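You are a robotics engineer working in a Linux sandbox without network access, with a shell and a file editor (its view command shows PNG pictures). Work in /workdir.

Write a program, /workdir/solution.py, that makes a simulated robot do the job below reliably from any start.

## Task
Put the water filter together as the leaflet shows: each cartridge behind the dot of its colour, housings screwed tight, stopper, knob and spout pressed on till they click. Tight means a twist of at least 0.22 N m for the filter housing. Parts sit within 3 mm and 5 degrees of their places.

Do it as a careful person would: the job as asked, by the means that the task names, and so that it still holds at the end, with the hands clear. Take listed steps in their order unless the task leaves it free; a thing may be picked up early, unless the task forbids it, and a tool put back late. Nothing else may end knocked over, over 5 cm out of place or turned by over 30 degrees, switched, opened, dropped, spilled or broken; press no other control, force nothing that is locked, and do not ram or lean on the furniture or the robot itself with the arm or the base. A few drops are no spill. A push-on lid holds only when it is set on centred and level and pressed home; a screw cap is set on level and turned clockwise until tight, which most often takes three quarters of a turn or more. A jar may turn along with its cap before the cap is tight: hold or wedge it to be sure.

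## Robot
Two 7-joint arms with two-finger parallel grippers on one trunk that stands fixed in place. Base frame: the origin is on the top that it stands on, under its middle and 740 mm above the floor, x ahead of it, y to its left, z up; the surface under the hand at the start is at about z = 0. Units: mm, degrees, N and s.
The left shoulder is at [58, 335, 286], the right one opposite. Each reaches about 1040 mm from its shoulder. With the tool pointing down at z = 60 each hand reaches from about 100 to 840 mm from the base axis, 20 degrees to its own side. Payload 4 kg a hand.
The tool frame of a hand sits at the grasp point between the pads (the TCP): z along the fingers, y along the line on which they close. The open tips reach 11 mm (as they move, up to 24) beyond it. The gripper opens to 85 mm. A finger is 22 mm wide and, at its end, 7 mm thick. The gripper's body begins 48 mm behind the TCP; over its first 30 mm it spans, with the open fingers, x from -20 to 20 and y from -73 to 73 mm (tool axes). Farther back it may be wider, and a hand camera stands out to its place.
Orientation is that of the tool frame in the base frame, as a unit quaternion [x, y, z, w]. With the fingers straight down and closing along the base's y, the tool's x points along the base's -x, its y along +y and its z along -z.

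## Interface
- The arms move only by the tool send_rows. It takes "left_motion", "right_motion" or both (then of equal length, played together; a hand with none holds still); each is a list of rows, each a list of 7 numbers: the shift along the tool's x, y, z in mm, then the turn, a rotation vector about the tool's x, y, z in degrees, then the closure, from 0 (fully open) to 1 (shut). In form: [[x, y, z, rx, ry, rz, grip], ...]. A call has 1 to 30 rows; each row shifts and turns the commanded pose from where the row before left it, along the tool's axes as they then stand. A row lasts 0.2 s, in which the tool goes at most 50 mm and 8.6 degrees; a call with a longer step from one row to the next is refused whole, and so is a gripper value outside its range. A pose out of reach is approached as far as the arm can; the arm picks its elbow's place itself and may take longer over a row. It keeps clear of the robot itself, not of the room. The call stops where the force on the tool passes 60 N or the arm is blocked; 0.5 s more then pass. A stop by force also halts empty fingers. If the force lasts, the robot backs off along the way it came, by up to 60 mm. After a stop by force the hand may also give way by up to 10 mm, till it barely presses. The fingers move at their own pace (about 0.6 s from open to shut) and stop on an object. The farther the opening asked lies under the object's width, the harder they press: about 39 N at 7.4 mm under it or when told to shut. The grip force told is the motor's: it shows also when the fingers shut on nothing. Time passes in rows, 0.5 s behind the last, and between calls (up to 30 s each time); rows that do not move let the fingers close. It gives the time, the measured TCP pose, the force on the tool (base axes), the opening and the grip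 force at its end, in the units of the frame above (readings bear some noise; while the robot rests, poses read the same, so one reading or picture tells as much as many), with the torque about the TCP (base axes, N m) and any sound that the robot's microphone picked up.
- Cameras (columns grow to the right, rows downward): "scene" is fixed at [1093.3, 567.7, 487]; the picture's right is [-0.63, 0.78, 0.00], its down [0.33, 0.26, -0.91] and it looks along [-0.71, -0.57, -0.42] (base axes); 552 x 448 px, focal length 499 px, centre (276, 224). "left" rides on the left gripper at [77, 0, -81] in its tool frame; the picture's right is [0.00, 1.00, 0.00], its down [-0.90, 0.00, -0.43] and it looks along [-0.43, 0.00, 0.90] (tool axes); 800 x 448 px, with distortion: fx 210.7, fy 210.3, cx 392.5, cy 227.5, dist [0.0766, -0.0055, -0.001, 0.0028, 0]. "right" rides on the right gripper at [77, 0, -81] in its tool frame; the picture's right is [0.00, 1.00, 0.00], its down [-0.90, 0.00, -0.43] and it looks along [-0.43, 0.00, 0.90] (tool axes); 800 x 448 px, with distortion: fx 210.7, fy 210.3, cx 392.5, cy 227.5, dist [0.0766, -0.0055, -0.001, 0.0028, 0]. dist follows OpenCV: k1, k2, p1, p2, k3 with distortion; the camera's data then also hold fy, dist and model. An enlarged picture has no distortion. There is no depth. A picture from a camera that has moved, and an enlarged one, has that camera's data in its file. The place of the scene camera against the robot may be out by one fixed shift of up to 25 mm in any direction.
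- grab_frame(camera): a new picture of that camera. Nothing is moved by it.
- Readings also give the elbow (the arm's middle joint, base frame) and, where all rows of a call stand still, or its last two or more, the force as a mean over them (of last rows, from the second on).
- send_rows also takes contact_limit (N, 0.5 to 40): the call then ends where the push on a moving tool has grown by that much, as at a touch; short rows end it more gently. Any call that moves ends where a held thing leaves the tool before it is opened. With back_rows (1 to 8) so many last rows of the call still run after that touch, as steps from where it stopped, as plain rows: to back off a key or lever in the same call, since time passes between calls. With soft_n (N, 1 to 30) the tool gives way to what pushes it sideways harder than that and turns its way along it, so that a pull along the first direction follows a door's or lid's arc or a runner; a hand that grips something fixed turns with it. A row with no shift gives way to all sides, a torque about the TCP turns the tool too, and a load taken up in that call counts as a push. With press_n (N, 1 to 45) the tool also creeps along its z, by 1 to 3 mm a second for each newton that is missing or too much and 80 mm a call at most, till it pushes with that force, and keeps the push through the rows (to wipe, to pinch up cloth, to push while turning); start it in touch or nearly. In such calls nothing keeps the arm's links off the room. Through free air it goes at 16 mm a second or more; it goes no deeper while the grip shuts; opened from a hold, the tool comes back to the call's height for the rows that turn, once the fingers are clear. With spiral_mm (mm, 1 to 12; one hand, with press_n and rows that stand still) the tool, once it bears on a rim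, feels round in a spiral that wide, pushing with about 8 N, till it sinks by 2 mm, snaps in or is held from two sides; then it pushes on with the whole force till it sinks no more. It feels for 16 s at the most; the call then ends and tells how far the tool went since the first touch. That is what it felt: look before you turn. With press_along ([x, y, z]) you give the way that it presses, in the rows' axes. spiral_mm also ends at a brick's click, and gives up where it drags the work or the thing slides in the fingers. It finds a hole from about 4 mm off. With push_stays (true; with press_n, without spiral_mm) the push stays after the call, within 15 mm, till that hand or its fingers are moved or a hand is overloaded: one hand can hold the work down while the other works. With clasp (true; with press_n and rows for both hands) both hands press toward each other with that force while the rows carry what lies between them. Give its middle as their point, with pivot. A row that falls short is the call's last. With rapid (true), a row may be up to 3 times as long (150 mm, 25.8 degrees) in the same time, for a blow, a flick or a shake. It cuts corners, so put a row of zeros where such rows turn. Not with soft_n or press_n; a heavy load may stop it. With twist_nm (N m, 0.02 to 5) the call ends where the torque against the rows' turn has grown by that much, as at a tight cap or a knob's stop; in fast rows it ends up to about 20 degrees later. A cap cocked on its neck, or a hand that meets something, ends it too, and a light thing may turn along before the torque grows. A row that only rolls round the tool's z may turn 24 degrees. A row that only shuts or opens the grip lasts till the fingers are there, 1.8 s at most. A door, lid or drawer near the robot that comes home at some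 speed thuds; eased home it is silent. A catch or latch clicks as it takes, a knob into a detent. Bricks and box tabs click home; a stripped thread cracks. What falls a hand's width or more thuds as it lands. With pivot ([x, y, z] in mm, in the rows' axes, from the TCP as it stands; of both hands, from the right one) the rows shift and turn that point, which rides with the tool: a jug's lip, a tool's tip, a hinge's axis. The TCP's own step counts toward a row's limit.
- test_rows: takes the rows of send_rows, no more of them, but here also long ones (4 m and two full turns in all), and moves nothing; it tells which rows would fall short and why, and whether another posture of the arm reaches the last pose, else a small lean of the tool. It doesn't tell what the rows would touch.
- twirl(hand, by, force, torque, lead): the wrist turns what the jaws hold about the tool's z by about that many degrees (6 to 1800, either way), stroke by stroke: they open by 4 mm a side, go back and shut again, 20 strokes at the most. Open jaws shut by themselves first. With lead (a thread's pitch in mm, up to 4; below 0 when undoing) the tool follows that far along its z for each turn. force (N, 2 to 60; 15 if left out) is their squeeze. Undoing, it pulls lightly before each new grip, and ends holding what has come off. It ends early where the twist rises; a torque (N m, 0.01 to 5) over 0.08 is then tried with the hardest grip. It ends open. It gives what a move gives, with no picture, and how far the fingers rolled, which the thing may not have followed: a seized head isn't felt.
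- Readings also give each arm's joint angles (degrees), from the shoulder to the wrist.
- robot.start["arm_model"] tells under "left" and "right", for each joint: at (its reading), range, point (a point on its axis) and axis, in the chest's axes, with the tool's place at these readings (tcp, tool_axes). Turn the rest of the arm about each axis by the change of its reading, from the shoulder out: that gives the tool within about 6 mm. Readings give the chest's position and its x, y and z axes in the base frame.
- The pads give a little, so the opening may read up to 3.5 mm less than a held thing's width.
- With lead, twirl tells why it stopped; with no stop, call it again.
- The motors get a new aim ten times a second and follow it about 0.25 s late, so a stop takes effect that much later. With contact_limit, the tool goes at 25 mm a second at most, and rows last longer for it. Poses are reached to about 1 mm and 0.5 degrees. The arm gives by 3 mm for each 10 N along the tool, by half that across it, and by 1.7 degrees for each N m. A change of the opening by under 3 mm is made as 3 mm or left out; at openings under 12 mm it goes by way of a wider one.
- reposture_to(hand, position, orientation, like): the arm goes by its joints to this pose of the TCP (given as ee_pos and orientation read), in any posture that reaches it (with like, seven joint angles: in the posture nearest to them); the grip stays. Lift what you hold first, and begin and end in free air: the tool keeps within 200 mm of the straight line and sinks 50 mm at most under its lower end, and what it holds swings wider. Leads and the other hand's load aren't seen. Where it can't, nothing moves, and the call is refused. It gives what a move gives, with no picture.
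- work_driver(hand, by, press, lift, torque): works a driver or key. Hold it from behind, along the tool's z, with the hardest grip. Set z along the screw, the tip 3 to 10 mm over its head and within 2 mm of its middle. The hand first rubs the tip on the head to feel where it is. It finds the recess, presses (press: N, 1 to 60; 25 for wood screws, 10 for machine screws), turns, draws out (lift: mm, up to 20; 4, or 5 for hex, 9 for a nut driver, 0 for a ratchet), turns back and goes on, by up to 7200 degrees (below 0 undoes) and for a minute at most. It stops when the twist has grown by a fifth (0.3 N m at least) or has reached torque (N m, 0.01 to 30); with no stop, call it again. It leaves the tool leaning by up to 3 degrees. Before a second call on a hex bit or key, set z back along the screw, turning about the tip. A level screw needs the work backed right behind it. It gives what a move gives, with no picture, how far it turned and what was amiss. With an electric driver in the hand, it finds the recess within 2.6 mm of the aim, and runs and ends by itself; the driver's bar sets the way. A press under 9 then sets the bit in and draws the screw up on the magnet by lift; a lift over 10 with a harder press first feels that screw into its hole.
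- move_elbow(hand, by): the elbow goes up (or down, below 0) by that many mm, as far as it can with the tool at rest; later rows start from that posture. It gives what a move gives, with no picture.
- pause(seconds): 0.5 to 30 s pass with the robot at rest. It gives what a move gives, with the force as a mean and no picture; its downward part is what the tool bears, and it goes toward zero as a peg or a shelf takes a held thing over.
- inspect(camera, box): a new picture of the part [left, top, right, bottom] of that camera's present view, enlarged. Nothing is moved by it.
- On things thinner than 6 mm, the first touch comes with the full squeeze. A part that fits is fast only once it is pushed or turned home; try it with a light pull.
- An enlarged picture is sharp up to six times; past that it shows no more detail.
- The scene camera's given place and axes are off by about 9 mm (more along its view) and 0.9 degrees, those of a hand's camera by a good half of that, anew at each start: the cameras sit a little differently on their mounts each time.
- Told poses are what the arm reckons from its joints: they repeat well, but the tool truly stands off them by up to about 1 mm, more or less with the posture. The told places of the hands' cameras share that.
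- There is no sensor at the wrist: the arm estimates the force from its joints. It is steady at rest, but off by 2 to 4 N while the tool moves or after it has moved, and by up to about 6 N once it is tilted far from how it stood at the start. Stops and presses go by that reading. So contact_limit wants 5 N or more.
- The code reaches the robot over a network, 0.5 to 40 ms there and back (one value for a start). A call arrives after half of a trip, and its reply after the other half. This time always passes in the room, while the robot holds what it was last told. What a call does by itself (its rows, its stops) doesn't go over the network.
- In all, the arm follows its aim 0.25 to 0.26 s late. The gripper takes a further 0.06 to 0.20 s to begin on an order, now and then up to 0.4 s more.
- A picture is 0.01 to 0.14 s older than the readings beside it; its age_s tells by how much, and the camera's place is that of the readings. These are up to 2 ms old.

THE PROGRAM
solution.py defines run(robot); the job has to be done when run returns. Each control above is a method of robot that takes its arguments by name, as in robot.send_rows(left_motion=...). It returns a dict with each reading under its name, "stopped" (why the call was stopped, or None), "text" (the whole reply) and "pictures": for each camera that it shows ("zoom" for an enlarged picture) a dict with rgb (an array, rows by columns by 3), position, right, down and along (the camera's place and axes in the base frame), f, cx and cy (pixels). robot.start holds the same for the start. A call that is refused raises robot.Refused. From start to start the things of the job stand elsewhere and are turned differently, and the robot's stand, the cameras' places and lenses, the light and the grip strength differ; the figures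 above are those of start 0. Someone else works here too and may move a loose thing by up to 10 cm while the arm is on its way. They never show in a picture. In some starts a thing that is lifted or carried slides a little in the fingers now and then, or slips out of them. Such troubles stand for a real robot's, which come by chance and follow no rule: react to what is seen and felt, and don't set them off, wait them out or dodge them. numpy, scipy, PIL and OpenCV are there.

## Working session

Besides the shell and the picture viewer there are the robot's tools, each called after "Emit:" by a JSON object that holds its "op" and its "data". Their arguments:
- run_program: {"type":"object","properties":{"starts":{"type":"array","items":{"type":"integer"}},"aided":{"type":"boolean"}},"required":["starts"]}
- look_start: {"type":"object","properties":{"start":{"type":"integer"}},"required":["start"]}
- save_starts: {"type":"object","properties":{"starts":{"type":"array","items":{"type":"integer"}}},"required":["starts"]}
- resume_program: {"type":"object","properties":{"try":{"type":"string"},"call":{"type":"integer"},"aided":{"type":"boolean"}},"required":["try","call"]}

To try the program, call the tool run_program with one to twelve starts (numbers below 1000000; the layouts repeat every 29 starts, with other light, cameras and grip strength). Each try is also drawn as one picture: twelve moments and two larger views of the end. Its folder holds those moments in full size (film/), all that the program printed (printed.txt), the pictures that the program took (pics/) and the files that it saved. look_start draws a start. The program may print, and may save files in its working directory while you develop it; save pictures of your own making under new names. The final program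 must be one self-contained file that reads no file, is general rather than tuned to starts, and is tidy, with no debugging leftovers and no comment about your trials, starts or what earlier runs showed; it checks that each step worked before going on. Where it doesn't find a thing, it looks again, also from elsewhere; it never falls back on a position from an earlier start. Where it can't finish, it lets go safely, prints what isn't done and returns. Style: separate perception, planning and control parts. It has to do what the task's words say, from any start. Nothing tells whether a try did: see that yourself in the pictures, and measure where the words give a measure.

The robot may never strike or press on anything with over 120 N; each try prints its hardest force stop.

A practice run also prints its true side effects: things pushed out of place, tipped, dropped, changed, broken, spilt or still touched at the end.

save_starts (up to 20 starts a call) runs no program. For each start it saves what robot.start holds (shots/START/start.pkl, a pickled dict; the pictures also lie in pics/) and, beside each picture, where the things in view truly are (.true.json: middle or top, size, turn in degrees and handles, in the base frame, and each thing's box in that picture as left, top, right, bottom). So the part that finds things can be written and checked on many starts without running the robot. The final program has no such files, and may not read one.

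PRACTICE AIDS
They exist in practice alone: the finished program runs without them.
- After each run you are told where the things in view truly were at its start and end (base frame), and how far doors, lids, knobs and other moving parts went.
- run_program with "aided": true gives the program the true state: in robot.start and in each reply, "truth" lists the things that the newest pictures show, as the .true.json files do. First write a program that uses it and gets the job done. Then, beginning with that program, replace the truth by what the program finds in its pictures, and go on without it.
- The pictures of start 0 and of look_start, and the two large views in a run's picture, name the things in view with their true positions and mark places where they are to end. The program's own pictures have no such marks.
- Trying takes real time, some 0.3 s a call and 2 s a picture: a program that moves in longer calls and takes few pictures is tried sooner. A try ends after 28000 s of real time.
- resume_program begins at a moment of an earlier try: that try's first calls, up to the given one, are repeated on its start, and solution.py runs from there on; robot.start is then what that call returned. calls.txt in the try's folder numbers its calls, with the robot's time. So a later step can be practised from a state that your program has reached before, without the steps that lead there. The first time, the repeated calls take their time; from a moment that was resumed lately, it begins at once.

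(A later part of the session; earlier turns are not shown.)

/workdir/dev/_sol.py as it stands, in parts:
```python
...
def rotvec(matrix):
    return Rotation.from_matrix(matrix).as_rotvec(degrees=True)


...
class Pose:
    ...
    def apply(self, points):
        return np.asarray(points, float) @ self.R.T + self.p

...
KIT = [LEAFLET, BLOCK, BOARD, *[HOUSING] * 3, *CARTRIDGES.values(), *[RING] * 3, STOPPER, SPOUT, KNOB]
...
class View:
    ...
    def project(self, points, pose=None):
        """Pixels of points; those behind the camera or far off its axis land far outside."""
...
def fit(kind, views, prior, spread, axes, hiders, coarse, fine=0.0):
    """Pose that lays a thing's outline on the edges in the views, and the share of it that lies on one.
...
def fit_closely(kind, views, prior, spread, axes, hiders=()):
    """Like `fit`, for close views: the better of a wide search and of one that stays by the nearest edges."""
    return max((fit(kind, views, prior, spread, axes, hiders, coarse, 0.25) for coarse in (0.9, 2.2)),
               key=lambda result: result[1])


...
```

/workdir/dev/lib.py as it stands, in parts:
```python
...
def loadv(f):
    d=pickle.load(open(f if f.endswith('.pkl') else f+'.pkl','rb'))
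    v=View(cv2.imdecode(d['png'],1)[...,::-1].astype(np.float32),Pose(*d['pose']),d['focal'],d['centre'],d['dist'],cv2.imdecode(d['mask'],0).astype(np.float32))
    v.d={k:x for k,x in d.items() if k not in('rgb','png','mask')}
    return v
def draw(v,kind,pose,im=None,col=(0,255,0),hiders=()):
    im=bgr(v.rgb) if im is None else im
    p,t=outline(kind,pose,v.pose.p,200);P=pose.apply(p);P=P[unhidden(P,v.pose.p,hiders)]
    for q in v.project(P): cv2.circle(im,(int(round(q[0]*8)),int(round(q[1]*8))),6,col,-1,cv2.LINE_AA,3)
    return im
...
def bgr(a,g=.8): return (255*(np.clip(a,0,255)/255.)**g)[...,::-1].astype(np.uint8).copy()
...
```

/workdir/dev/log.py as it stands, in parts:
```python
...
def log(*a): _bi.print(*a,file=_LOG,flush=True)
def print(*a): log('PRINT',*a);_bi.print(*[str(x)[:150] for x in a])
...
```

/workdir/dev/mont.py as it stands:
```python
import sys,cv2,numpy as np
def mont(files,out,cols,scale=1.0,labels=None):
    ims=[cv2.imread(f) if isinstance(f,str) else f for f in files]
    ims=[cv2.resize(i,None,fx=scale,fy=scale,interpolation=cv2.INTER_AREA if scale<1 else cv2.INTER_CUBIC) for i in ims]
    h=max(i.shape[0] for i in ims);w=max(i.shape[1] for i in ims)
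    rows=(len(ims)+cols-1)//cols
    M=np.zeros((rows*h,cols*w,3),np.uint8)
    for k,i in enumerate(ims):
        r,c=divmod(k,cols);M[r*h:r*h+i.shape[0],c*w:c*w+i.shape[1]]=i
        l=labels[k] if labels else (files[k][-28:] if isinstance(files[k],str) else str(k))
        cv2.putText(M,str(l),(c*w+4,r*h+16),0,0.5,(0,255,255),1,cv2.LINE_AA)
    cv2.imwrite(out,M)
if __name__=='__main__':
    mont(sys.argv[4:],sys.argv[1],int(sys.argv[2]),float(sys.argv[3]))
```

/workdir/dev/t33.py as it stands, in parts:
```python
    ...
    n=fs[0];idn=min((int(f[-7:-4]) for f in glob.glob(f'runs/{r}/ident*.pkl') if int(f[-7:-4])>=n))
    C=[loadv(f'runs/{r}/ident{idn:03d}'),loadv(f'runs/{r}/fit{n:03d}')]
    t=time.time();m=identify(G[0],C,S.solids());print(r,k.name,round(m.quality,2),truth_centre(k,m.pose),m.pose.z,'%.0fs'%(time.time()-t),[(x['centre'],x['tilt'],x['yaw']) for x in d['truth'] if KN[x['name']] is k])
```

```bash
cd /workdir && L=runs/044_start204/log.txt; n=$(grep -n "has left its place" $L | head -1 | cut -d: -f1); sed -n "$((n-14)),$((n+62))p" $L | sed 's/ \+/ /g' | cut -c1-170 | grep -v "send r.*w85\|send l.*w85"
```

```text
 #275 483s send l [417.1, -32.1, 139.3] F[-2.6, -0.9, -0.9] w12.8 
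 > sits_home ring ring behind the orange dot
 fit056 ring v1 q0.75 d[0.4 1.1 0.5] r[ 0. -0. 0.] 
 < sits_home True cpu 0
< advance cpu 5
> audit
 #277 487s repo l [460.4, -49.2, 245.7] F[-2.7, 0.4, -1.6] w12.8 [43, 36, 0, 68, 0, 77, 137] 
 #278 488s send l [460.4, -49.3, 245.6] F[-2.4, -0.3, -1.0] w84.7 
 > sits_home ring ring behind the white dot
 fit057 ring v1 q0.77 d[-0. 0.1 0.8] r[ 0.1 0.2 -0. ] 
 < sits_home True cpu 0
 > sits_home ring ring behind the black dot
 fit058 ring v1 q0.74 d[0.2 0.7 4.5] r[-0. -0.2 0. ] 
 < sits_home False cpu 0
PRINT The ring behind the black dot has left its place.
 > sits_home ring ring behind the orange dot
 fit059 ring v1 q0.71 d[1.1 0.8 2.5] r[-0. -0.6 0. ] 
 < sits_home True cpu 0
STATE 282
> advance ring behind the black dot
 > seek ring
 #283 490s repo l [456.1, -50.1, 223.9] F[-2.6, -0.1, 1.4] w84.7 [41, 36, -4, 71, 3, 73, 135] 
 #284 491s send l [456.4, -50.0, 224.3] F[-2.6, -0.1, 1.5] w84.7 
 #286 503s repo l [558.4, 10.6, 224.4] F[-3.1, 0.7, 0.0] w84.7 [32, 42, 0, 59, 0, 79, -93] 
 #287 504s send l [558.5, 10.6, 224.4] F[-3.1, 0.7, 0.0] w84.7 
 guesses ring [[(0.72, 0.72, [525.0, -49.0, 32.0], 0), (0.71, 0.0, [525.0, -48.0, 32.0], 8), (0.21, 0.0, [509.0, -47.0, 57.0], 69)]] cpu 3
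 truth []
 #289 509s repo l [549.1, -7.7, 211.8] F[-3.2, 0.0, 0.5] w84.7 [35, 43, 2, 60, -1, 77, -94] 
 #290 510s send l [549.0, -7.8, 211.7] F[-3.1, 0.0, 0.4] w84.7 
 #292 521s repo l [480.7, -65.7, 211.7] F[-1.5, 0.3, 0.7] w84.7 [43, 41, 0, 65, 0, 75, 117] 
 #293 522s send l [480.8, -65.6, 211.8] F[-1.5, 0.3, 0.7] w84.7 
 fit060 ring v2 q0.70 d[0.1 0.3 0.4] r[ 0. -0. 0.] 
 fit061 ring v2 q0.70 d[-0.1 0.6 -0.3] r[-8.3 -0. -0.7] 
 fit062 ring v2 q0.30 d[ 3.8 -0.3 -2.3] r[-3.8 -0. -8.5] 
 fit063 ring v2 q0.71 d[ 0.1 0.7 -0.4] r[-3.1 0. 0.2] 
 IDENT ring q0.70 [525.5 -48.6 32.6] 
 < seek cpu 7
 > audit
 #295 525s repo l [464.2, -71.9, 245.7] F[-2.2, 0.1, -1.0] w84.7 [45, 38, 0, 63, 0, 79, 115] 
 #296 526s send l [464.3, -71.9, 245.3] F[-2.1, 0.1, -1.1] w84.7 
 > sits_home ring ring behind the white dot
 fit064 ring v1 q0.73 d[-0.1 0. 0.5] r[0.2 0.2 0. ] 
 < sits_home True cpu 0
 > sits_home ring ring behind the orange dot
 fit065 ring v1 q0.67 d[0.8 0.2 3.9] r[0.3 0.1 0. ] 
 < sits_home False cpu 0
PRINT The ring behind the orange dot has left its place.
< advance cpu 8
STATE 299
> advance ring behind the black dot
 > seek ring
 #300 528s repo l [369.9, -72.9, 224.0] F[-2.4, 0.0, 2.1] w84.7 [52, 31, 0, 80, 0, 69, 108] 
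 #301 529s send l [370.2, -73.0, 224.2] F[-2.4, 0.0, 1.9] w84.7 
 #303 540s repo l [469.0, 10.1, 224.2] F[-3.7, 0.0, 1.0] w84.7 [38, 32, 0, 78, 0, 70, -98] 
 #304 541s send l [469.0, 10.1, 224.2] F[-3.7, 0.0, 0.9] w84.7 
 guesses ring [[(0.68, 0.68, [435.0, -49.0, 33.0], 1), (0.66, 0.0, [435.0, -49.0, 32.0], 0), (0.65, 0.0, [435.0, -49.0, 32.0], 8), (0.19, 0.0, [440.0, -34.0, 58.0], 67)],
 truth []
 #306 547s repo l [458.7, -8.4, 211.6] F[-3.3, 0.5, -0.9] w84.7 [40, 33, 0, 79, 0, 68, -100] 
 #307 548s send l [458.6, -8.4, 211.7] F[-3.3, 0.7, -0.5] w84.7 
 #309 556s repo l [427.2, -95.1, 212.2] F[-2.1, 0.3, -0.3] w84.7 [49, 38, 0, 69, 0, 73, 51] 
 #310 557s send l [427.2, -95.1, 212.2] F[-2.2, 0.3, -0.3] w84.7 
 fit066 ring v2 q0.70 d[0. 0. 0.1] r[ 0.1 -0. -0. ] 
 fit067 ring v2 q0.72 d[-0.1 0. 0.2] r[ 0.1 -0. -0. ] 
 fit068 ring v2 q0.72 d[-0.1 0.2 -0.6] r[-9.2 0. 0.2] 
 fit069 ring v2 q0.30 d[-0.1 -2.3 -0.5] r[-7.4 -0. 2.1] 
 fit070 ring v2 q0.71 d[ 0.1 -0. 0.9] r[ 0.1 -0. 0. ] 
 IDENT ring q0.72 [435.1 -48.9 32.5] 
 < seek cpu 8
 > audit
 #312 564s repo l [460.5, -49.4, 245.4] F[-2.7, 0.1, 1.7] w84.7 [43, 36, 0, 68, 0, 77, 137] 
 #313 565s send l [460.3, -49.5, 245.5] F[-2.7, 0.1, 1.7] w84.7 
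 > sits_home ring ring behind the white dot
 fit071 ring v1 q0.76 d[-0. 0.2 0.5] r[ 0.1 0.2 -0. ] 
 < sits_home True cpu 0
< advance cpu 9
STATE 315
> advance ring behind the orange dot
```

```bash
cd /workdir && L=runs/044_start205/log.txt; n=$(grep -n "does not sit" $L | head -1 | cut -d: -f1); sed -n "$((n-48)),$((n+22))p" $L | sed 's/ \+/ /g' | cut -c1-190
```

```text
> audit
STATE 461
> advance spout
 > plan spout
 < plan left cost 4 gripcost 0 z[0.0, 0.0, -1.0] open 26 in[ 0. -0. 70.] lift[ 0. 0. 40.] q[ 27. 14. 0. 116. -0. 50. -64.] to [364.6 -62.6 20.2] cpu 0
 > take spout
 #462 892s send l [434.7, -49.2, 209.7] F[-0.7, 1.0, 0.8] w25.6 
 #463 900s repo l [364.3, 173.7, 183.6] F[0.3, 1.3, 2.3] w25.9 [27, 14, 0, 116, 0, 50, -64] 
 #464 900s send l [364.4, 173.7, 183.7] F[0.4, 1.3, 2.3] w25.9 
 fit088 spout v1 q0.75 d[0.4 1.6 0. ] r[-0. 0. 0.2] 
 #467 901s send l [364.7, 174.5, 184.5] F[-0.2, 1.4, 1.9] w25.9 
 #468 904s send l [364.9, 174.6, 137.6] F[-0.9, 1.9, 1.9] w25.6 {'contact_limit': 8.0} 
 #469 906s send l [364.9, 174.7, 123.0] F[-0.5, 1.2, 2.1] w25.6 {'contact_limit': 8.0} 
 #470 907s send l [364.8, 174.7, 114.0] F[-0.7, 0.8, 2.4] w25.6 {'contact_limit': 8.0} 
 fit089 spout v1 q0.81 d[-0.2 0.2 -0.1] r[-0. 0.1 0.9] 
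 fit090 spout v2 q0.74 d[ 0.1 -0.1 -0. ] r[-0.1 -0. -0.4] 
 #472 909s send l [364.8, 174.7, 114.2] F[-0.7, 0.9, 2.7] w9.9 
 #473 909s send l [364.8, 174.7, 114.2] F[-0.8, 0.9, 2.6] w9.9 
 > lift
 #474 912s send l [365.1, 174.6, 128.0] F[-0.5, 0.5, -0.3] w9.9 {'contact_limit': 8.0} 
 #475 913s send l [364.9, 174.5, 154.7] F[-0.9, 0.7, 0.6] w9.9 
 < lift True cpu 0
 > carry
 #476 915s repo l [364.5, -62.8, 213.1] F[0.0, 2.0, -0.7] w9.9 [44, 31, -14, 84, 8, 66, -63] 
 #477 916s repo l [364.5, -62.9, 162.7] F[0.4, 1.5, 1.8] w9.9 [44, 34, -13, 88, 8, 59, -59] 
 #478 917s send l [364.1, -62.9, 164.2] F[-1.1, 0.4, 1.6] w9.9 
 > lower
 fit091 spout v1 q0.59 d[-0. -0. -8.1] r[-0. 0. 0.] 
 fit092 spout v1 q0.59 d[-0. -0. -8.1] r[-0. 0. 0.] 
 #480 918s send l [364.3, -62.9, 172.1] F[-0.6, 1.4, 0.1] w9.9 
 #481 919s send l [364.0, -63.1, 161.6] F[-0.6, 1.0, 1.2] w9.9 {'contact_limit': 8.0} 
 #482 920s send l [364.3, -63.5, 148.0] F[-0.1, 0.7, 1.1] w9.9 {'contact_limit': 8.0} 
 #483 923s send l [363.9, -64.1, 134.3] F[0.9, 1.3, 2.1] w9.9 {'contact_limit': 8.0} stopped in row 11 (left hand): TOUCH 
 #484 924s send l [364.0, -64.3, 134.3] F[-0.1, 2.7, 9.3] w9.9 {'press_n': 10, 'soft_n': 3} 
 > press_home
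 #485 925s send l [364.1, -64.5, 134.3] F[-1.8, 3.9, 18.2] w9.9 {'press_n': 18, 'soft_n': 3} 
 #486 926s send l [363.8, -64.5, 134.2] F[-2.2, 4.3, 23.8] w9.9 {'press_n': 24, 'soft_n': 3} 
 #487 928s send l [363.3, -64.2, 134.2] F[-2.5, 4.1, 28.2] w9.9 {'press_n': 30, 'soft_n': 3} 
 #488 929s send l [362.7, -64.2, 134.0] F[-2.2, 5.7, 36.4] w9.9 {'press_n': 37, 'soft_n': 3} 
 #489 930s send l [359.9, -63.0, 123.8] F[-3.9, 1.3, 27.1] w9.9 {'press_n': 45, 'soft_n': 3} 
 < press_home False cpu 0
 > let_go
 #490 931s send l [359.6, -62.6, 123.7] F[-1.5, 1.3, 2.3] w18.4 
 #491 932s send l [359.3, -59.1, 120.5] F[-1.5, 1.2, 0.2] w18.4 
 #492 934s send l [359.6, -62.8, 194.5] F[-0.7, 1.1, 0.0] w18.4 
 > sits_home spout spout
 fit093 spout v1 q0.00 d[ 0. 0.1 -0.2] r[-0. 0.1 0.7] 
 < sits_home False cpu 0
PRINT spout: the spout does not sit in its place
> put_away
 > back_off
 #494 937s send l [359.5, -61.5, 264.6] F[-0.5, 1.8, -0.6] w18.4 {'contact_limit': 20} 
STATE 494
> advance spout
 > seek spout
 #495 939s repo l [430.1, -38.7, 223.8] F[-0.3, 1.4, 1.6] w18.4 [40, 33, -7, 77, 4, 70, -68] 
 #496 940s send l [429.8, -38.9, 224.5] F[-0.5, 1.6, 0.4] w85.1 
 #498 946s repo l [353.1, -130.7, 224.0] F[0.3, 1.7, 1.1] w85.1 [45, 38, -23, 71, 14, 74, 32] 
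 #499 947s send l [353.1, -130.7, 224.2] F[0.3, 1.8, 1.1] w85.1 
 guesses spout [[(0.63, 0.59, [320.0, -143.0, 11.0], 96), (0.45, 0.0, [318.0, -149.0, 23.0], 108), (0.42, 0.0, [326.0, -111.0, 12.0], 96), (0.4, 0.0, [314.0, -160.0, 11.0], 96)], [(0.65, 0.5
 truth []
 #501 978s repo l [308.0, -176.7, 191.6] F[-0.8, 0.8, 1.4] w85.1 [50, 43, -28, 70, 19, 72, 43] 
 #502 979s send l [308.2, -176.3, 191.3] F[-0.7, 0.9, 0.9] w85.1 
 #504 986s repo l [376.4, -119.3, 191.8] F[-1.4, 0.9, 2.1] w85.1 [43, 40, -22, 74, 15, 69, -86] 
 #505 987s send l [376.3, -119.3, 191.7] F[-1.4, 0.9, 2.1] w85.1 
 fit094 spout v2 q0.64 d[-0.6 -0.4 0.2] r[1.1 1.5 0.6] 
 fit095 spout v2 q0.29 d[3.4 0.3 0.3] r[ 4.9 -2. 3.1] 
 fit096 spout v2 q0.40 d[-0.9 0.7 0.1] r[ 1.2 -1.9 0.9] 
 fit097 spout v2 q0.28 d[-3. -0.1 0.6] r[ 0.2 -0.1 -2.7] 
 IDENT spout q0.64 [ 320.1 -142.4 11.2] 
 < seek cpu 60
```

```bash
cd /workdir && L=runs/044_start206/log.txt; sed -n "480,566p" $L | sed 's/ \+/ /g' | cut -c1-190
```

```text
 < plan left cost 3 gripcost 0 z[0.0, 0.0, -1.0] open 68.6 in[-0. 0. 70.] lift[ 0. 0. 130.] q[ 43. 25. -52. 113. 25. 54. 57.] to [406.1 124.3 40.1] cpu 1
 > take housing
 #336 568s send l [469.6, 188.4, 209.5] F[0.1, 0.7, 0.7] w69.2 
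 #337 571s repo l [112.0, -24.1, 175.2] F[0.5, 0.8, -0.4] w69.2 [43, 25, -52, 113, 25, 54, 57] 
 #338 571s send l [112.1, -24.2, 175.2] F[0.4, 0.6, 0.1] w69.2 
 fit058 housing v1 q0.73 d[ 0. 0.2 -0. ] r[-0. 0. 0.] 
 #341 572s send l [113.2, -23.9, 175.0] F[0.5, 0.8, 0.1] w69.2 
 #342 575s send l [112.7, -23.9, 129.1] F[0.5, -1.0, 0.0] w69.2 {'contact_limit': 8.0} 
 #343 577s send l [113.0, -23.5, 112.8] F[0.8, 1.0, 0.9] w69.2 {'contact_limit': 8.0} 
 #344 578s send l [112.3, -23.5, 104.6] F[0.1, 0.6, 0.1] w69.2 {'contact_limit': 8.0} 
 fit059 housing v1 q0.71 d[-0.1 0.1 -0.2] r[-0. 0. -0.] 
 fit060 housing v2 q0.71 d[ 0.1 -0.1 -0. ] r[-0. -0. 0.] 
 #346 580s send l [112.5, -23.9, 105.1] F[0.6, 0.8, 0.5] w52.4 
 #347 581s send l [112.5, -23.9, 105.1] F[0.5, 0.9, 0.3] w52.4 
 > lift
 #348 583s send l [112.2, -24.1, 119.5] F[1.1, 1.3, -1.7] w52.4 {'contact_limit': 8.0} 
 #349 585s send l [112.7, -23.4, 235.1] F[1.4, 0.3, -1.0] w52.4 
 < lift True cpu 0
 > carry
 #350 587s repo l [112.8, -22.9, 285.6] F[1.1, 0.8, -0.5] w52.4 [35, 16, -58, 100, 15, 72, 65] 
 #351 589s repo l [406.1, 124.6, 265.3] F[0.7, 1.3, -1.6] w52.4 [9, 18, -28, 96, 9, 69, 65] 
 #352 590s send l [406.6, 124.6, 265.2] F[0.9, 1.0, -1.1] w52.4 
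 > lower
 fit061 housing v1 q0.36 d[0. 0. 1.1] r[-0. -0. -0.] 
 fit062 housing v1 q0.38 d[ 0. 0. -19.6] r[-0. -0. -0.] 
 #354 591s send l [405.7, 123.2, 264.9] F[0.5, 0.9, -0.7] w52.4 
 #355 592s send l [406.2, 125.3, 256.6] F[0.7, 1.0, 0.2] w52.4 {'contact_limit': 8.0} 
 #356 593s send l [406.7, 124.1, 242.2] F[-0.1, 1.4, -0.6] w52.4 {'contact_limit': 8.0} 
 #357 596s send l [406.3, 124.0, 163.3] F[0.4, 0.4, 2.4] w52.4 {'contact_limit': 8.0} 
 #358 598s send l [405.9, 123.5, 162.4] F[0.4, 0.1, -0.5] w52.4 {'contact_limit': 8.0} stopped in row 3 (left hand): TOUCH 
 #359 599s send l [407.8, 127.7, 159.5] F[1.8, 7.2, 10.0] w52.4 {'press_n': 10, 'soft_n': 3} 
 #360 605s send l [407.8, 127.9, 159.5] F[0.3, 0.3, 1.1] w52.4 {'press_n': 10, 'spiral_mm': 5} stopped in row 3 (left hand): it sank and bears again, or is held from two sides {'the left too
 #361 607s send l [408.3, 127.9, 264.4] F[1.4, 0.9, -0.8] w52.4 
 fit063 housing v1 q0.34 d[-0. -0. -2.7] r[-0. 0. -0.] 
 fit064 housing v1 q0.43 d[ -0. -0. -19.3] r[-0. -0. 0.] 
 fit065 housing v1 q0.57 d[ 1.3 0.3 -16.1] r[ 0.1 -4.1 -0. ] 
 #363 608s send l [406.5, 127.3, 280.2] F[1.9, 0.8, -1.5] w52.4 
 #364 609s send l [408.1, 127.5, 272.9] F[0.4, 0.7, -0.3] w52.4 {'contact_limit': 8.0} 
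 #365 610s send l [406.4, 127.5, 257.8] F[0.9, 1.3, -0.2] w52.4 {'contact_limit': 8.0} 
 #366 612s send l [406.8, 128.0, 251.8] F[1.0, 1.2, -1.0] w52.4 {'contact_limit': 8.0} stopped in row 4 (left hand): TOUCH 
 #367 613s send l [406.3, 128.2, 280.5] F[0.6, 0.3, -0.5] w52.4 
 fit066 housing v1 q0.24 d[ 0. -0.1 0.1] r[ 0. -0. -0.] 
 fit067 housing v1 q0.23 d[ 0. -0. 0.6] r[ 0. -0. 0.] 
 fit068 housing v1 q0.64 d[6.6 0.7 4.3] r[ 0.2 -10.7 0.1] 
 #369 614s send l [409.3, 131.4, 275.1] F[1.9, 0.6, -1.0] w52.4 
 #370 615s send l [408.4, 132.0, 268.3] F[0.4, 0.3, -0.2] w52.4 {'contact_limit': 8.0} 
 #371 616s send l [409.8, 131.5, 254.0] F[0.9, 0.2, -1.0] w52.4 {'contact_limit': 8.0} 
 #372 620s send l [408.2, 131.8, 172.9] F[0.6, 0.0, -1.3] w52.4 {'contact_limit': 8.0} 
 #373 621s send l [408.3, 131.9, 163.8] F[1.2, 0.1, -1.2] w52.4 {'contact_limit': 8.0} 
 #374 622s send l [409.2, 131.7, 162.1] F[1.3, 0.8, -1.1] w52.4 {'contact_limit': 8.0} stopped in row 4 (left hand): TOUCH 
 #375 623s send l [409.2, 131.8, 162.1] F[-1.0, 4.2, 10.8] w52.4 {'press_n': 10, 'soft_n': 3} 
 #376 631s send l [408.4, 131.2, 157.5] F[1.5, -0.2, 0.6] w52.4 {'press_n': 10, 'spiral_mm': 5} stopped in row 3 (left hand): it sank and bears again, or is held from two sides {'the left to
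 > screw_tight
 #377 686s twir l [406.9, 130.3, 171.4] F[0.1, 1.0, 0.1] w34.1 {'by': 1000, 'force': 40, 'torque': 0.45, 'lead': 3.0} the grip shut on nothing {'fingers rolled': 500.0, 'strokes': 4} 
 > let_go
 #378 688s send l [406.7, 130.3, 171.1] F[1.2, 1.8, 0.4] w61.6 
 #379 689s send l [406.4, 130.4, 183.3] F[1.2, 1.1, -0.7] w61.6 
 #380 690s send l [407.5, 131.0, 241.2] F[0.8, -0.3, 0.3] w61.6 
 > sits_home housing housing behind the black dot
 fit069 housing v1 q0.71 d[-0.8 -0. 0.1] r[ 0.1 -0. 0. ] 
 < sits_home True cpu 0
PRINT housing behind the black dot: the housing is not fast yet
> put_away
 > back_off
STATE 381
> advance housing behind the black dot
 > tighten housing housing behind the black dot
 > plan housing
 < plan left cost 7 gripcost 6 z[0.0, 0.0, -1.0] open 61.6 in[-0. -0. 70.] lift[0. 0. 1.] q[ 4. 23. -36. 101. 15. 61. 44.] to None cpu 0
 > take housing
 #382 691s send l [407.5, 130.9, 240.9] F[0.9, -0.5, 0.4] w61.6 
 #383 693s repo l [406.2, 124.0, 215.1] F[0.4, 0.3, 0.5] w61.6 [4, 23, -36, 101, 15, 61, 44] 
 #384 693s send l [406.6, 124.2, 214.8] F[0.8, 1.2, 0.4] w61.6 
 fit070 housing v1 q0.66 d[-0.4 0.5 -4.5] r[-0. -0. -0.] 
 #387 695s send l [405.2, 125.5, 210.6] F[0.6, 1.6, 0.1] w61.6 
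 #388 698s send l [405.3, 125.5, 165.6] F[-0.2, 0.9, 0.9] w61.6 {'contact_limit': 8.0} 
 #389 699s send l [405.7, 125.9, 148.5] F[0.2, 1.2, -0.6] w61.6 {'contact_limit': 8.0} 
 #390 700s send l [405.8, 124.8, 140.4] F[0.3, 1.5, -0.3] w61.6 {'contact_limit': 8.0} 
 fit071 housing v1 q0.70 d[ 0.2 -0.3 -0.1] r[-0.1 -0.1 0. ] 
 fit072 housing v2 q0.66 d[-0.1 0.2 -0.1] r[0.1 0. 0. ] 
 #392 702s send l [406.7, 125.0, 141.1] F[2.6, 1.6, -0.5] w52.4 
 #393 703s send l [406.7, 125.0, 141.1] F[3.0, 1.6, -0.3] w52.4 
 > screw_tight
 #394 731s twir l [406.7, 124.1, 138.9] F[0.8, 2.2, -0.6] w66.0 {'by': 1000, 'force': 40, 'torque': 0.45, 'lead': 3.0} the twist at the wrist rose to the torque asked for {'fingers rolled': 
 > let_go
 #395 732s send l [406.6, 123.9, 150.9] F[0.2, 0.6, 0.1] w66.0 
 #396 733s send l [406.6, 124.7, 209.2] F[0.6, 1.3, -1.0] w66.0 
```

```bash
cd /workdir && L=runs/044_start203/log.txt; n=$(grep -n "is not where it was" $L | head -1 | cut -d: -f1); sed -n "$((n-56)),$((n+22))p" $L | sed 's/ \+/ /g' | cut -c1-190
```

```text
 > plan housing
 < plan right cost 3 gripcost 0 z[0.0, 0.0, -1.0] open 68.6 in[-0. -0. 70.] lift[ 0. 0. 40.] q[ 77. 42. -0. 70. 0. 68. -92.] to [435.6 -50.4 40. ] cpu 1
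 > plan housing
 < plan right cost 9 gripcost 0 z[0.0, 0.0, -1.0] open 68.6 in[-0. -0. 70.] lift[ 0. 0. 40.] q[ 73. 5. 15. 130. -2. 45. -87.] to [435.6 -50.4 40. ] cpu 1
 > plan housing
 < plan right cost 25 gripcost 18 z[0.5, 0.0, -0.87] open 49 in[ 24.7 -24.7 60.6] lift[ 52. 0. 130.] q[ 69. 32. 2. 93. -39. 50. -88.] to [435.6 -50.4 40. ] cpu 1
 > plan housing
 < plan right cost 13 gripcost 9 z[-0.77, 0.0, -0.64] open 68.6 in[ 45.3 -11.1 52.2] lift[ 0. 0. 120.] q[ 42. 46. 0. 104. -38. 63. -28.] to [191.1 135.2 0. ] cpu 1
 > regrip housing right
 > take housing
 #370 676s send r [524.7, -49.3, 210.8] F[1.1, 3.2, -0.6] w68.6 
 #371 678s repo r [201.4, 29.2, 240.0] F[3.5, 2.3, 1.2] w68.6 [43, 29, 1, 96, -34, 83, -98] 
 #372 682s repo r [201.2, 29.6, 79.5] F[1.3, 2.0, 2.9] w68.6 [42, 46, 0, 104, -38, 63, -28] 
 #373 683s send r [201.2, 29.6, 79.6] F[1.3, 2.1, 2.8] w68.6 
 fit064 housing v1 q0.67 d[-0.5 -0.5 0.3] r[-0.6 0. 0.2] 
 #376 684s send r [199.0, 28.4, 79.5] F[2.8, 2.4, 2.0] w68.6 
 #377 687s send r [168.2, 35.8, 46.1] F[3.0, 1.0, 1.9] w68.6 {'contact_limit': 8.0} 
 #378 688s send r [159.4, 38.8, 34.8] F[4.2, 2.0, 1.0] w68.6 {'contact_limit': 8.0} 
 #379 690s send r [153.1, 39.5, 27.4] F[3.5, 1.9, 3.2] w68.6 {'contact_limit': 8.0} 
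 fit065 housing v1 q0.39 d[-0.1 2.5 0.4] r[-1.3 -0. -0.3] 
 fit066 housing v2 q0.53 d[-0.4 0.1 0.5] r[-0.3 -0. -0.3] 
 #381 691s send r [156.1, 39.6, 27.7] F[1.8, 1.7, 2.2] w68.6 {'contact_limit': 8.0} 
 #382 693s send r [156.2, 39.6, 27.9] F[1.8, 2.0, 2.0] w50.2 
 #383 693s send r [156.2, 39.6, 27.9] F[1.9, 1.8, 2.1] w50.2 
 > lift
 #384 696s send r [156.4, 39.2, 42.2] F[2.4, 2.0, -0.9] w50.2 {'contact_limit': 8.0} 
 #385 698s send r [156.1, 39.9, 147.8] F[2.2, 2.8, -1.7] w50.2 
 < lift True cpu 0
 > carry
 #386 700s repo r [191.5, 134.2, 122.4] F[1.4, 0.3, 1.4] w50.2 [30, 44, -22, 111, -58, 43, -38] 
 REFUSED reposture_to it found no way there; nothing moved
 #388 705s repo r [191.5, 134.5, 122.9] F[3.1, 1.5, -1.6] w50.2 [30, 44, -22, 111, -58, 43, 50] 
 #389 710s repo r [191.8, 134.6, 122.5] F[0.5, 0.4, -0.3] w50.2 [30, 44, -22, 111, -58, 43, 138] 
 #390 711s send r [189.4, 134.6, 123.6] F[0.6, 1.0, -0.7] w50.2 
 > lower
 fit067 housing v1 q0.64 d[-0.1 0. 1.8] r[-0. -0. 0.] 
 fit068 housing v1 q0.63 d[-0. 0. 1.9] r[-0. -0. -0.] 
 #392 712s send r [189.5, 135.1, 122.2] F[0.7, 0.5, 0.0] w50.2 
 #393 713s send r [189.1, 134.3, 101.1] F[0.9, 1.9, 1.5] w50.2 {'contact_limit': 8.0} 
 #394 714s send r [189.0, 134.6, 87.3] F[2.7, 0.8, 1.3] w50.2 {'contact_limit': 8.0} 
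 #395 716s send r [189.6, 134.7, 83.3] F[2.7, 0.3, 2.9] w50.2 {'contact_limit': 8.0} stopped in row 6 (right hand): TOUCH 
 > let_go
 #396 717s send r [189.6, 134.8, 83.0] F[2.4, 0.5, 1.3] w61.1 
 #397 718s send r [196.1, 128.1, 90.5] F[0.7, 1.7, -2.0] w61.1 
 #398 719s send r [227.8, 96.8, 128.3] F[0.1, 2.0, -0.1] w61.1 
< advance cpu 7
STATE 398
> advance housing behind the orange dot
 > plan housing
 < plan right cost 4 gripcost 0 z[0.0, 0.0, -1.0] open 68.6 in[-0. -0. 70.] lift[ 0. 0. 40.] q[ 74. 31. -0. 91. 0. 59. 136.] to [435.6 -50.4 40. ] cpu 1
 > take housing
 #399 721s send r [227.3, 97.2, 128.7] F[0.5, 1.9, -0.6] w68.3 
 #400 723s repo r [226.3, 96.6, 238.7] F[1.6, 1.7, -0.5] w68.3 [23, 31, -21, 105, -47, 61, 138] 
 #401 726s repo r [191.1, 134.7, 174.7] F[0.4, 1.1, 0.1] w68.3 {'heard': 'thud'} [74, 31, 0, 91, 0, 59, 136] 
 #402 726s send r [191.2, 134.7, 174.9] F[0.6, 1.0, 0.0] w68.3 
 fit069 housing v1 q0.02 d[-1.7 -0.2 -0. ] r[ 0. -0. -0.] 
PRINT housing behind the orange dot: the housing is not where it was
> put_away
 > back_off
 #405 730s send r [191.3, 135.6, 245.8] F[0.4, 2.1, -1.0] w68.3 {'contact_limit': 20} 
STATE 405
> advance housing behind the orange dot
 > seek housing
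 #406 732s repo r [137.9, 90.3, 224.7] F[1.9, 2.8, 2.0] w68.3 [78, 21, -2, 97, 1, 62, 140] 
 #407 733s send r [138.1, 90.5, 225.0] F[2.2, 3.0, 1.5] w85.1 
 #409 745s repo r [255.2, 111.5, 224.7] F[0.1, 3.2, 1.2] w85.1 [66, 28, 0, 86, 0, 67, -86] 
 #410 746s send r [255.2, 111.5, 224.7] F[0.1, 3.4, 1.3] w85.1 
 guesses housing [[(0.6, 0.6, [192.0, 195.0, 27.0], 91), (0.6, 0.0, [192.0, 195.0, 28.0], 91), (0.34, 0.0, [199.0, 187.0, 43.0], 96), (0.31, 0.0, [196.0, 196.0, 36.0], 107)], [(0.17, 0.17, [
 truth []
 #412 754s repo r [233.7, 162.0, 207.1] F[1.9, 1.9, 0.8] w85.1 [70, 33, 0, 79, 0, 67, -110] 
 #413 755s send r [233.9, 161.8, 207.2] F[1.8, 1.8, 0.8] w85.1 
 #415 767s repo r [234.6, 161.6, 207.7] F[-0.4, 2.8, 0.5] w85.1 [71, 33, 0, 79, 0, 68, 100] 
 #416 768s repo r [149.3, 192.1, 206.7] F[1.6, 1.7, 0.6] w85.1 [80, 34, 0, 77, 0, 68, 100] 
 #417 768s send r [149.6, 192.0, 206.8] F[1.8, 1.8, 0.8] w85.1 
 fit070 housing v2 q0.69 d[ 0.7 0.7 -0. ] r[-0.2 -0. -0.4] 
 fit071 housing v2 q0.69 d[0.5 0.5 0. ] r[-0. -0. -0.3] 
 fit072 housing v2 q0.23 d[-0.8 2.7 1.8] r[2.3 0. 0.4] 
 fit073 housing v2 q0.68 d[3.5 6.3 8.2] r[-15.7 0. -3.6] 
 IDENT housing q0.69 [191. 194.5 27.5] 
```

```bash
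cd /workdir && cat dev/showfit.py; python3 dev/showfit.py 044_start205:91 044_start206:62 044_start206:65 044_start205:93; grep -E "^(48[3-9]|49[0-2])\b" runs/044_start205/calls.txt | cut -c1-330; head -3 runs/044_start205/calls.txt | cut -c1-200; cat dev/t26.py | head -30
```

```text
import sys;sys.path.insert(0,'dev')
from lib import *
K={k.name:k for k in KIT}
ims=[]
for a in sys.argv[1:]:
    r,n=a.split(':');v=loadv(f'runs/{r}/fit{int(n):03d}');k=K[v.d['kind']]
    im=draw(v,k,Pose(*v.d['prior']),col=(0,0,255));draw(v,k,Pose(*v.d['result']),im)
    im[v.free<.5]=im[v.free<.5]*.6+np.array([40,0,40])
    s=420/max(im.shape[:2]);ims.append(cv2.copyMakeBorder(x:=cv2.resize(im,None,fx=s,fy=s,interpolation=cv2.INTER_AREA),0,420-x.shape[0],0,4,0))
rows=[np.hstack(ims[i:i+4]) for i in range(0,len(ims),4)];w=max(r.shape[1] for r in rows)
cv2.imwrite('dev/o/m.png',np.vstack([np.pad(r,((0,0),(0,w-r.shape[1]),(0,0))) for r in rows]))
483 924.2 s send_rows
484 925.3 s send_rows
485 926.4 s send_rows
486 927.5 s send_rows
487 928.7 s send_rows
488 929.8 s send_rows
489 931.3 s send_rows
490 932.4 s send_rows
491 933.8 s send_rows
492 933.8 s inspect
1 3.5 s reposture_to
2 5.4 s reposture_to
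3 6.1 s send_rows
import sys;sys.path.insert(0,'dev')
from dbg import *
import re,ast
def state(d,call,joints=None):
    d='runs/'+d;W=pickle.load(open(d+'/world.pkl','rb'))
    S=[pickle.load(open(f,'rb')) for f in glob.glob(d+'/state*.pkl')];st=next(x['start'] for x in S if x['start'])
    A=Assembler(type('R',(),dict(start=st))());A.scene=sc=Scene(Pose(*W['base']));sc.views=[loadv(f) for f in glob.glob(d+'/wide*.pkl')]
    s=pickle.load(open(f'{d}/state{call}.pkl','rb'));A.hand=s['hand'];A.rig.closure=s['closure']
    for t,(p,m) in zip(sc.things,s['things']): t.pose,t.mounted=p and Pose(*p),m
    A.steps=leaflet_steps(sc.base,[n.split()[0] for n,_,_ in s['seats'][5:8]]);A.last_seen={sc.things[i]:p for i,p in s['last'].items()}
    for x,(n,p,a) in zip(sum(A.steps,[]),s['seats']): x.part,x.attempts=p and sc.things[p],max(a-1,0)
    A.rig.state=dict(A.rig.state)
    for h in HANDS: A.rig.state[h+'_joint angles']=[0,-25,0,50,0,105,100]
    for l in open(d+'/log.txt'):
        m=re.match(r'\s+#(\d+) \S+ repo (\w).*(\[[-\d, ]+\])',l)
        if m and int(m[1])<=call: A.rig.state[{'l':'left','r':'right'}[m[2]]+'_joint angles']=eval(m[3])
    return A
if __name__=='__main__':
    A=state('029_start103',445);S=A.scene;t=S.of_kind(SPOUT)[0];seat=A.steps[-1][0]
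    print(t.pose.p,t.pose.R.round(2),seat.loose.p,seat.loose.R.round(2),[(x.kind.name,x.pose.p.round()) for x in S.things])
    for h in HANDS:
        P=A.planner(h,t)
        for g in GRIPS[SPOUT]:
            if g.width<15 or g.opening<36: continue
            pk=plan_pick(P,t,g)
            if not pk: continue
            r=[plan_placement(P,S.thing_solids(t),SPOUT,g,T,pk.posture) for T in ([seat.loose],spins(seat.loose))]
            tool=seat.loose@g.pose
            print(h,g.pose.z.round(2),'pick %.0f'%pk.cost,[x and round(x.cost) for x in r],'room',P.hand_clearance([tool],hand_spheres(30)).round(1),clearance(S.thing_solids(t),seat.loose.apply(SPOUT.skin),0.0).round(1),
                  bool(P.route(pk.posture,hand_spheres(g.opening))),[x and bool(P.route(x.posture,laden(SPOUT,g.pose.inv(),g.width),pk.lifted(P.arm))) for x in r])
```

View /workdir/dev/o/m.png

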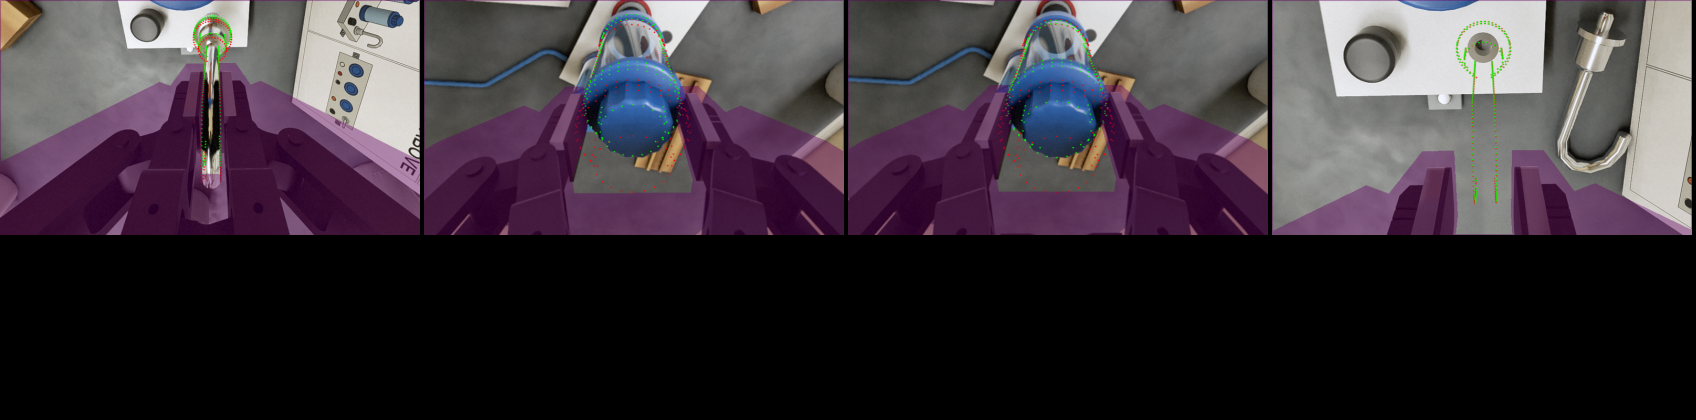

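```bash
cd /workdir && cat > dev/t53.py <<'E'
import sys;sys.path.insert(0,'dev')
from lib import *
import re
K={k.name:k for k in KIT}
def show(r,n):
    v=loadv(f'runs/{r}/fit{n:03d}');k=K[v.d['kind']];pr=Pose(*v.d['prior']);ax=v.d['axes'];im=bgr(v.rgb)
    for sp,col in (([0.12,0.12,1.5,.08,.08,.08],None),([0.12,0.12,6,.08,.08,.08],(0,255,0)),([2.5,.3,4,.4,3,.5],(0,0,255)),([4,.3,6,.4,6,.5],(255,0,0))):
        p,q=fit_closely(k,[v],pr,sp,ax);print(r,n,sp,'q%.2f'%q,(p.apply(k.middle)-pr.apply(k.middle))@ax,rotvec(p.R@pr.R.T)@ax,'foot',(p.p-pr.p)@ax)
        if col and col!=(255,0,0): draw(v,k,p,im,col)
    c=v.project(pr.apply([0,0,30])).astype(int);raw=bgr(v.rgb)
    cut=lambda a:cv2.resize(a[max(c[1]-70,0):c[1]+90,c[0]-50:c[0]+50],(300,480),interpolation=cv2.INTER_CUBIC)
    return np.hstack([cut(raw),cut(im)])
L=open('runs/044_start200/log.txt').read();n=int(re.findall(r'> lower\n\s+fit(\d+) spout',L)[0])
cv2.imwrite('dev/o/m.png',np.hstack([show('044_start205',91),show('044_start200',n)]))
E
python3 dev/t53.py; for s in 200 201 202 203 204 206; do grep -A12 "> lower" runs/044_start$s/log.txt | grep -A11 "fit... spout" | grep -E "fit|TOUCH|snap" | head -4 | sed 's/ \+/ /g' | cut -c1-150; done
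```

```text
044_start205 91 [0.12, 0.12, 1.5, 0.08, 0.08, 0.08] q0.59 [-0.02 -0.01 -8.14] [-0.01  0.    0.  ] foot [-0.02 -0.02 -8.14]
044_start205 91 [0.12, 0.12, 6, 0.08, 0.08, 0.08] q0.59 [-0.02 -0.01 -8.15] [-0.01  0.    0.  ] foot [-0.02 -0.02 -8.15]
044_start205 91 [2.5, 0.3, 4, 0.4, 3, 0.5] q0.65 [-2.15 -0.1  -3.65] [-0.06  0.67  0.05] foot [-2.75 -0.16 -3.58]
044_start205 91 [4, 0.3, 6, 0.4, 6, 0.5] q0.66 [-2.18 -0.09 -3.27] [-0.13  0.86  0.06] foot [-2.94 -0.22 -3.17]
044_start200 84 [0.12, 0.12, 1.5, 0.08, 0.08, 0.08] q0.65 [ 0.   -0.02 -0.62] [-0. -0.  0.] foot [ 0.01 -0.03 -0.62]
044_start200 84 [0.12, 0.12, 6, 0.08, 0.08, 0.08] q0.65 [ 0.01 -0.03 -0.7 ] [-0.01 -0.01  0.  ] foot [ 0.02 -0.03 -0.7 ]
044_start200 84 [2.5, 0.3, 4, 0.4, 3, 0.5] q0.66 [-0.52 -0.05 -1.08] [-0.02 -1.69 -0.01] foot [ 0.99 -0.07 -1.24]
044_start200 84 [4, 0.3, 6, 0.4, 6, 0.5] q0.67 [-0.43 -0.03 -1.41] [-0.05 -1.84  0.03] foot [ 1.23 -0.08 -1.59]
 fit084 spout v1 q0.65 d[ 0. -0. -0.6] r[-0. -0. -0.] 
 fit085 spout v1 q0.65 d[ 0. -0. -0.7] r[-0. -0. 0.] 
 #468 908s send r [366.3, -62.7, 124.8] F[-0.7, -0.4, 1.0] w10.0 {'contact_limit': 8.0} stopped in row 11 (right hand): TOUCH 
 #470 910s send r [365.9, -62.7, 123.5] F[-4.3, -2.6, 22.0] w10.0 {'press_n': 24, 'soft_n': 3} {'heard': 'snap'} 
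 fit082 spout v1 q0.65 d[-0. 0.3 0.2] r[-0. -0. -0.] 
 fit083 spout v1 q0.65 d[-0. 0.3 0.2] r[-0. -0. -0.] 
 #461 880s send r [347.4, -53.3, 55.4] F[-2.1, 1.6, 2.9] w21.6 {'contact_limit': 8.0} stopped in row 11 (right hand): TOUCH 
 fit087 spout v1 q0.65 d[ 0. -0.1 1.1] r[-0. -0. 0.] 
 fit083 spout v1 q0.66 d[ 0. 0. -0.6] r[-0. -0. 0.] 
 fit084 spout v1 q0.67 d[ 0. 0. -0.9] r[-0. -0. 0.] 
 #472 944s send r [303.1, 2.9, 124.7] F[-1.3, 0.0, -0.6] w10.1 {'contact_limit': 8.0} stopped in row 11 (right hand): TOUCH 
 #475 947s send r [303.2, 2.7, 123.4] F[-2.1, -4.7, 28.0] w10.1 {'press_n': 30, 'soft_n': 3} {'heard': 'snap'} 
 fit089 spout v1 q0.64 d[0. 0. 0.2] r[ 0. -0. -0.] 
 fit090 spout v1 q0.64 d[0. 0. 0.3] r[ 0. -0. -0.] 
 #507 985s send l [366.4, -63.9, 124.1] F[0.1, -0.1, 0.4] w9.9 {'contact_limit': 8.0} stopped in row 11 (left hand): TOUCH 
 #509 987s send l [366.7, -63.8, 122.7] F[-2.6, 4.0, 22.0] w9.9 {'press_n': 24, 'soft_n': 3} {'heard': 'snap'} 
 fit116 spout v1 q0.66 d[ 0. 0.1 -0.2] r[ 0. -0. -0.] 
 fit117 spout v1 q0.67 d[ 0. 0.1 -0.4] r[ 0. -0. -0.] 
 #518 1037s send r [365.0, -63.4, 124.0] F[-0.7, -2.6, 1.9] w9.9 {'contact_limit': 8.0} stopped in row 11 (right hand): TOUCH 
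 #522 1041s send r [365.9, -63.6, 122.8] F[-4.6, -5.7, 35.7] w9.9 {'press_n': 37, 'soft_n': 3} {'heard': 'snap'} 
 fit093 spout v1 q0.61 d[0. 0.1 0.4] r[ 0. -0. -0.] 
 fit094 spout v1 q0.61 d[0. 0.1 0.6] r[ 0. -0. 0.] 
 #502 990s send r [303.8, 1.4, 124.3] F[-0.5, 2.2, -1.1] w10.0 {'contact_limit': 8.0} stopped in row 11 (right hand): TOUCH 
 #506 995s send r [303.1, 1.3, 122.7] F[-3.4, -0.3, 36.3] w10.0 {'press_n': 37, 'soft_n': 3} {'heard': 'snap'} 
```

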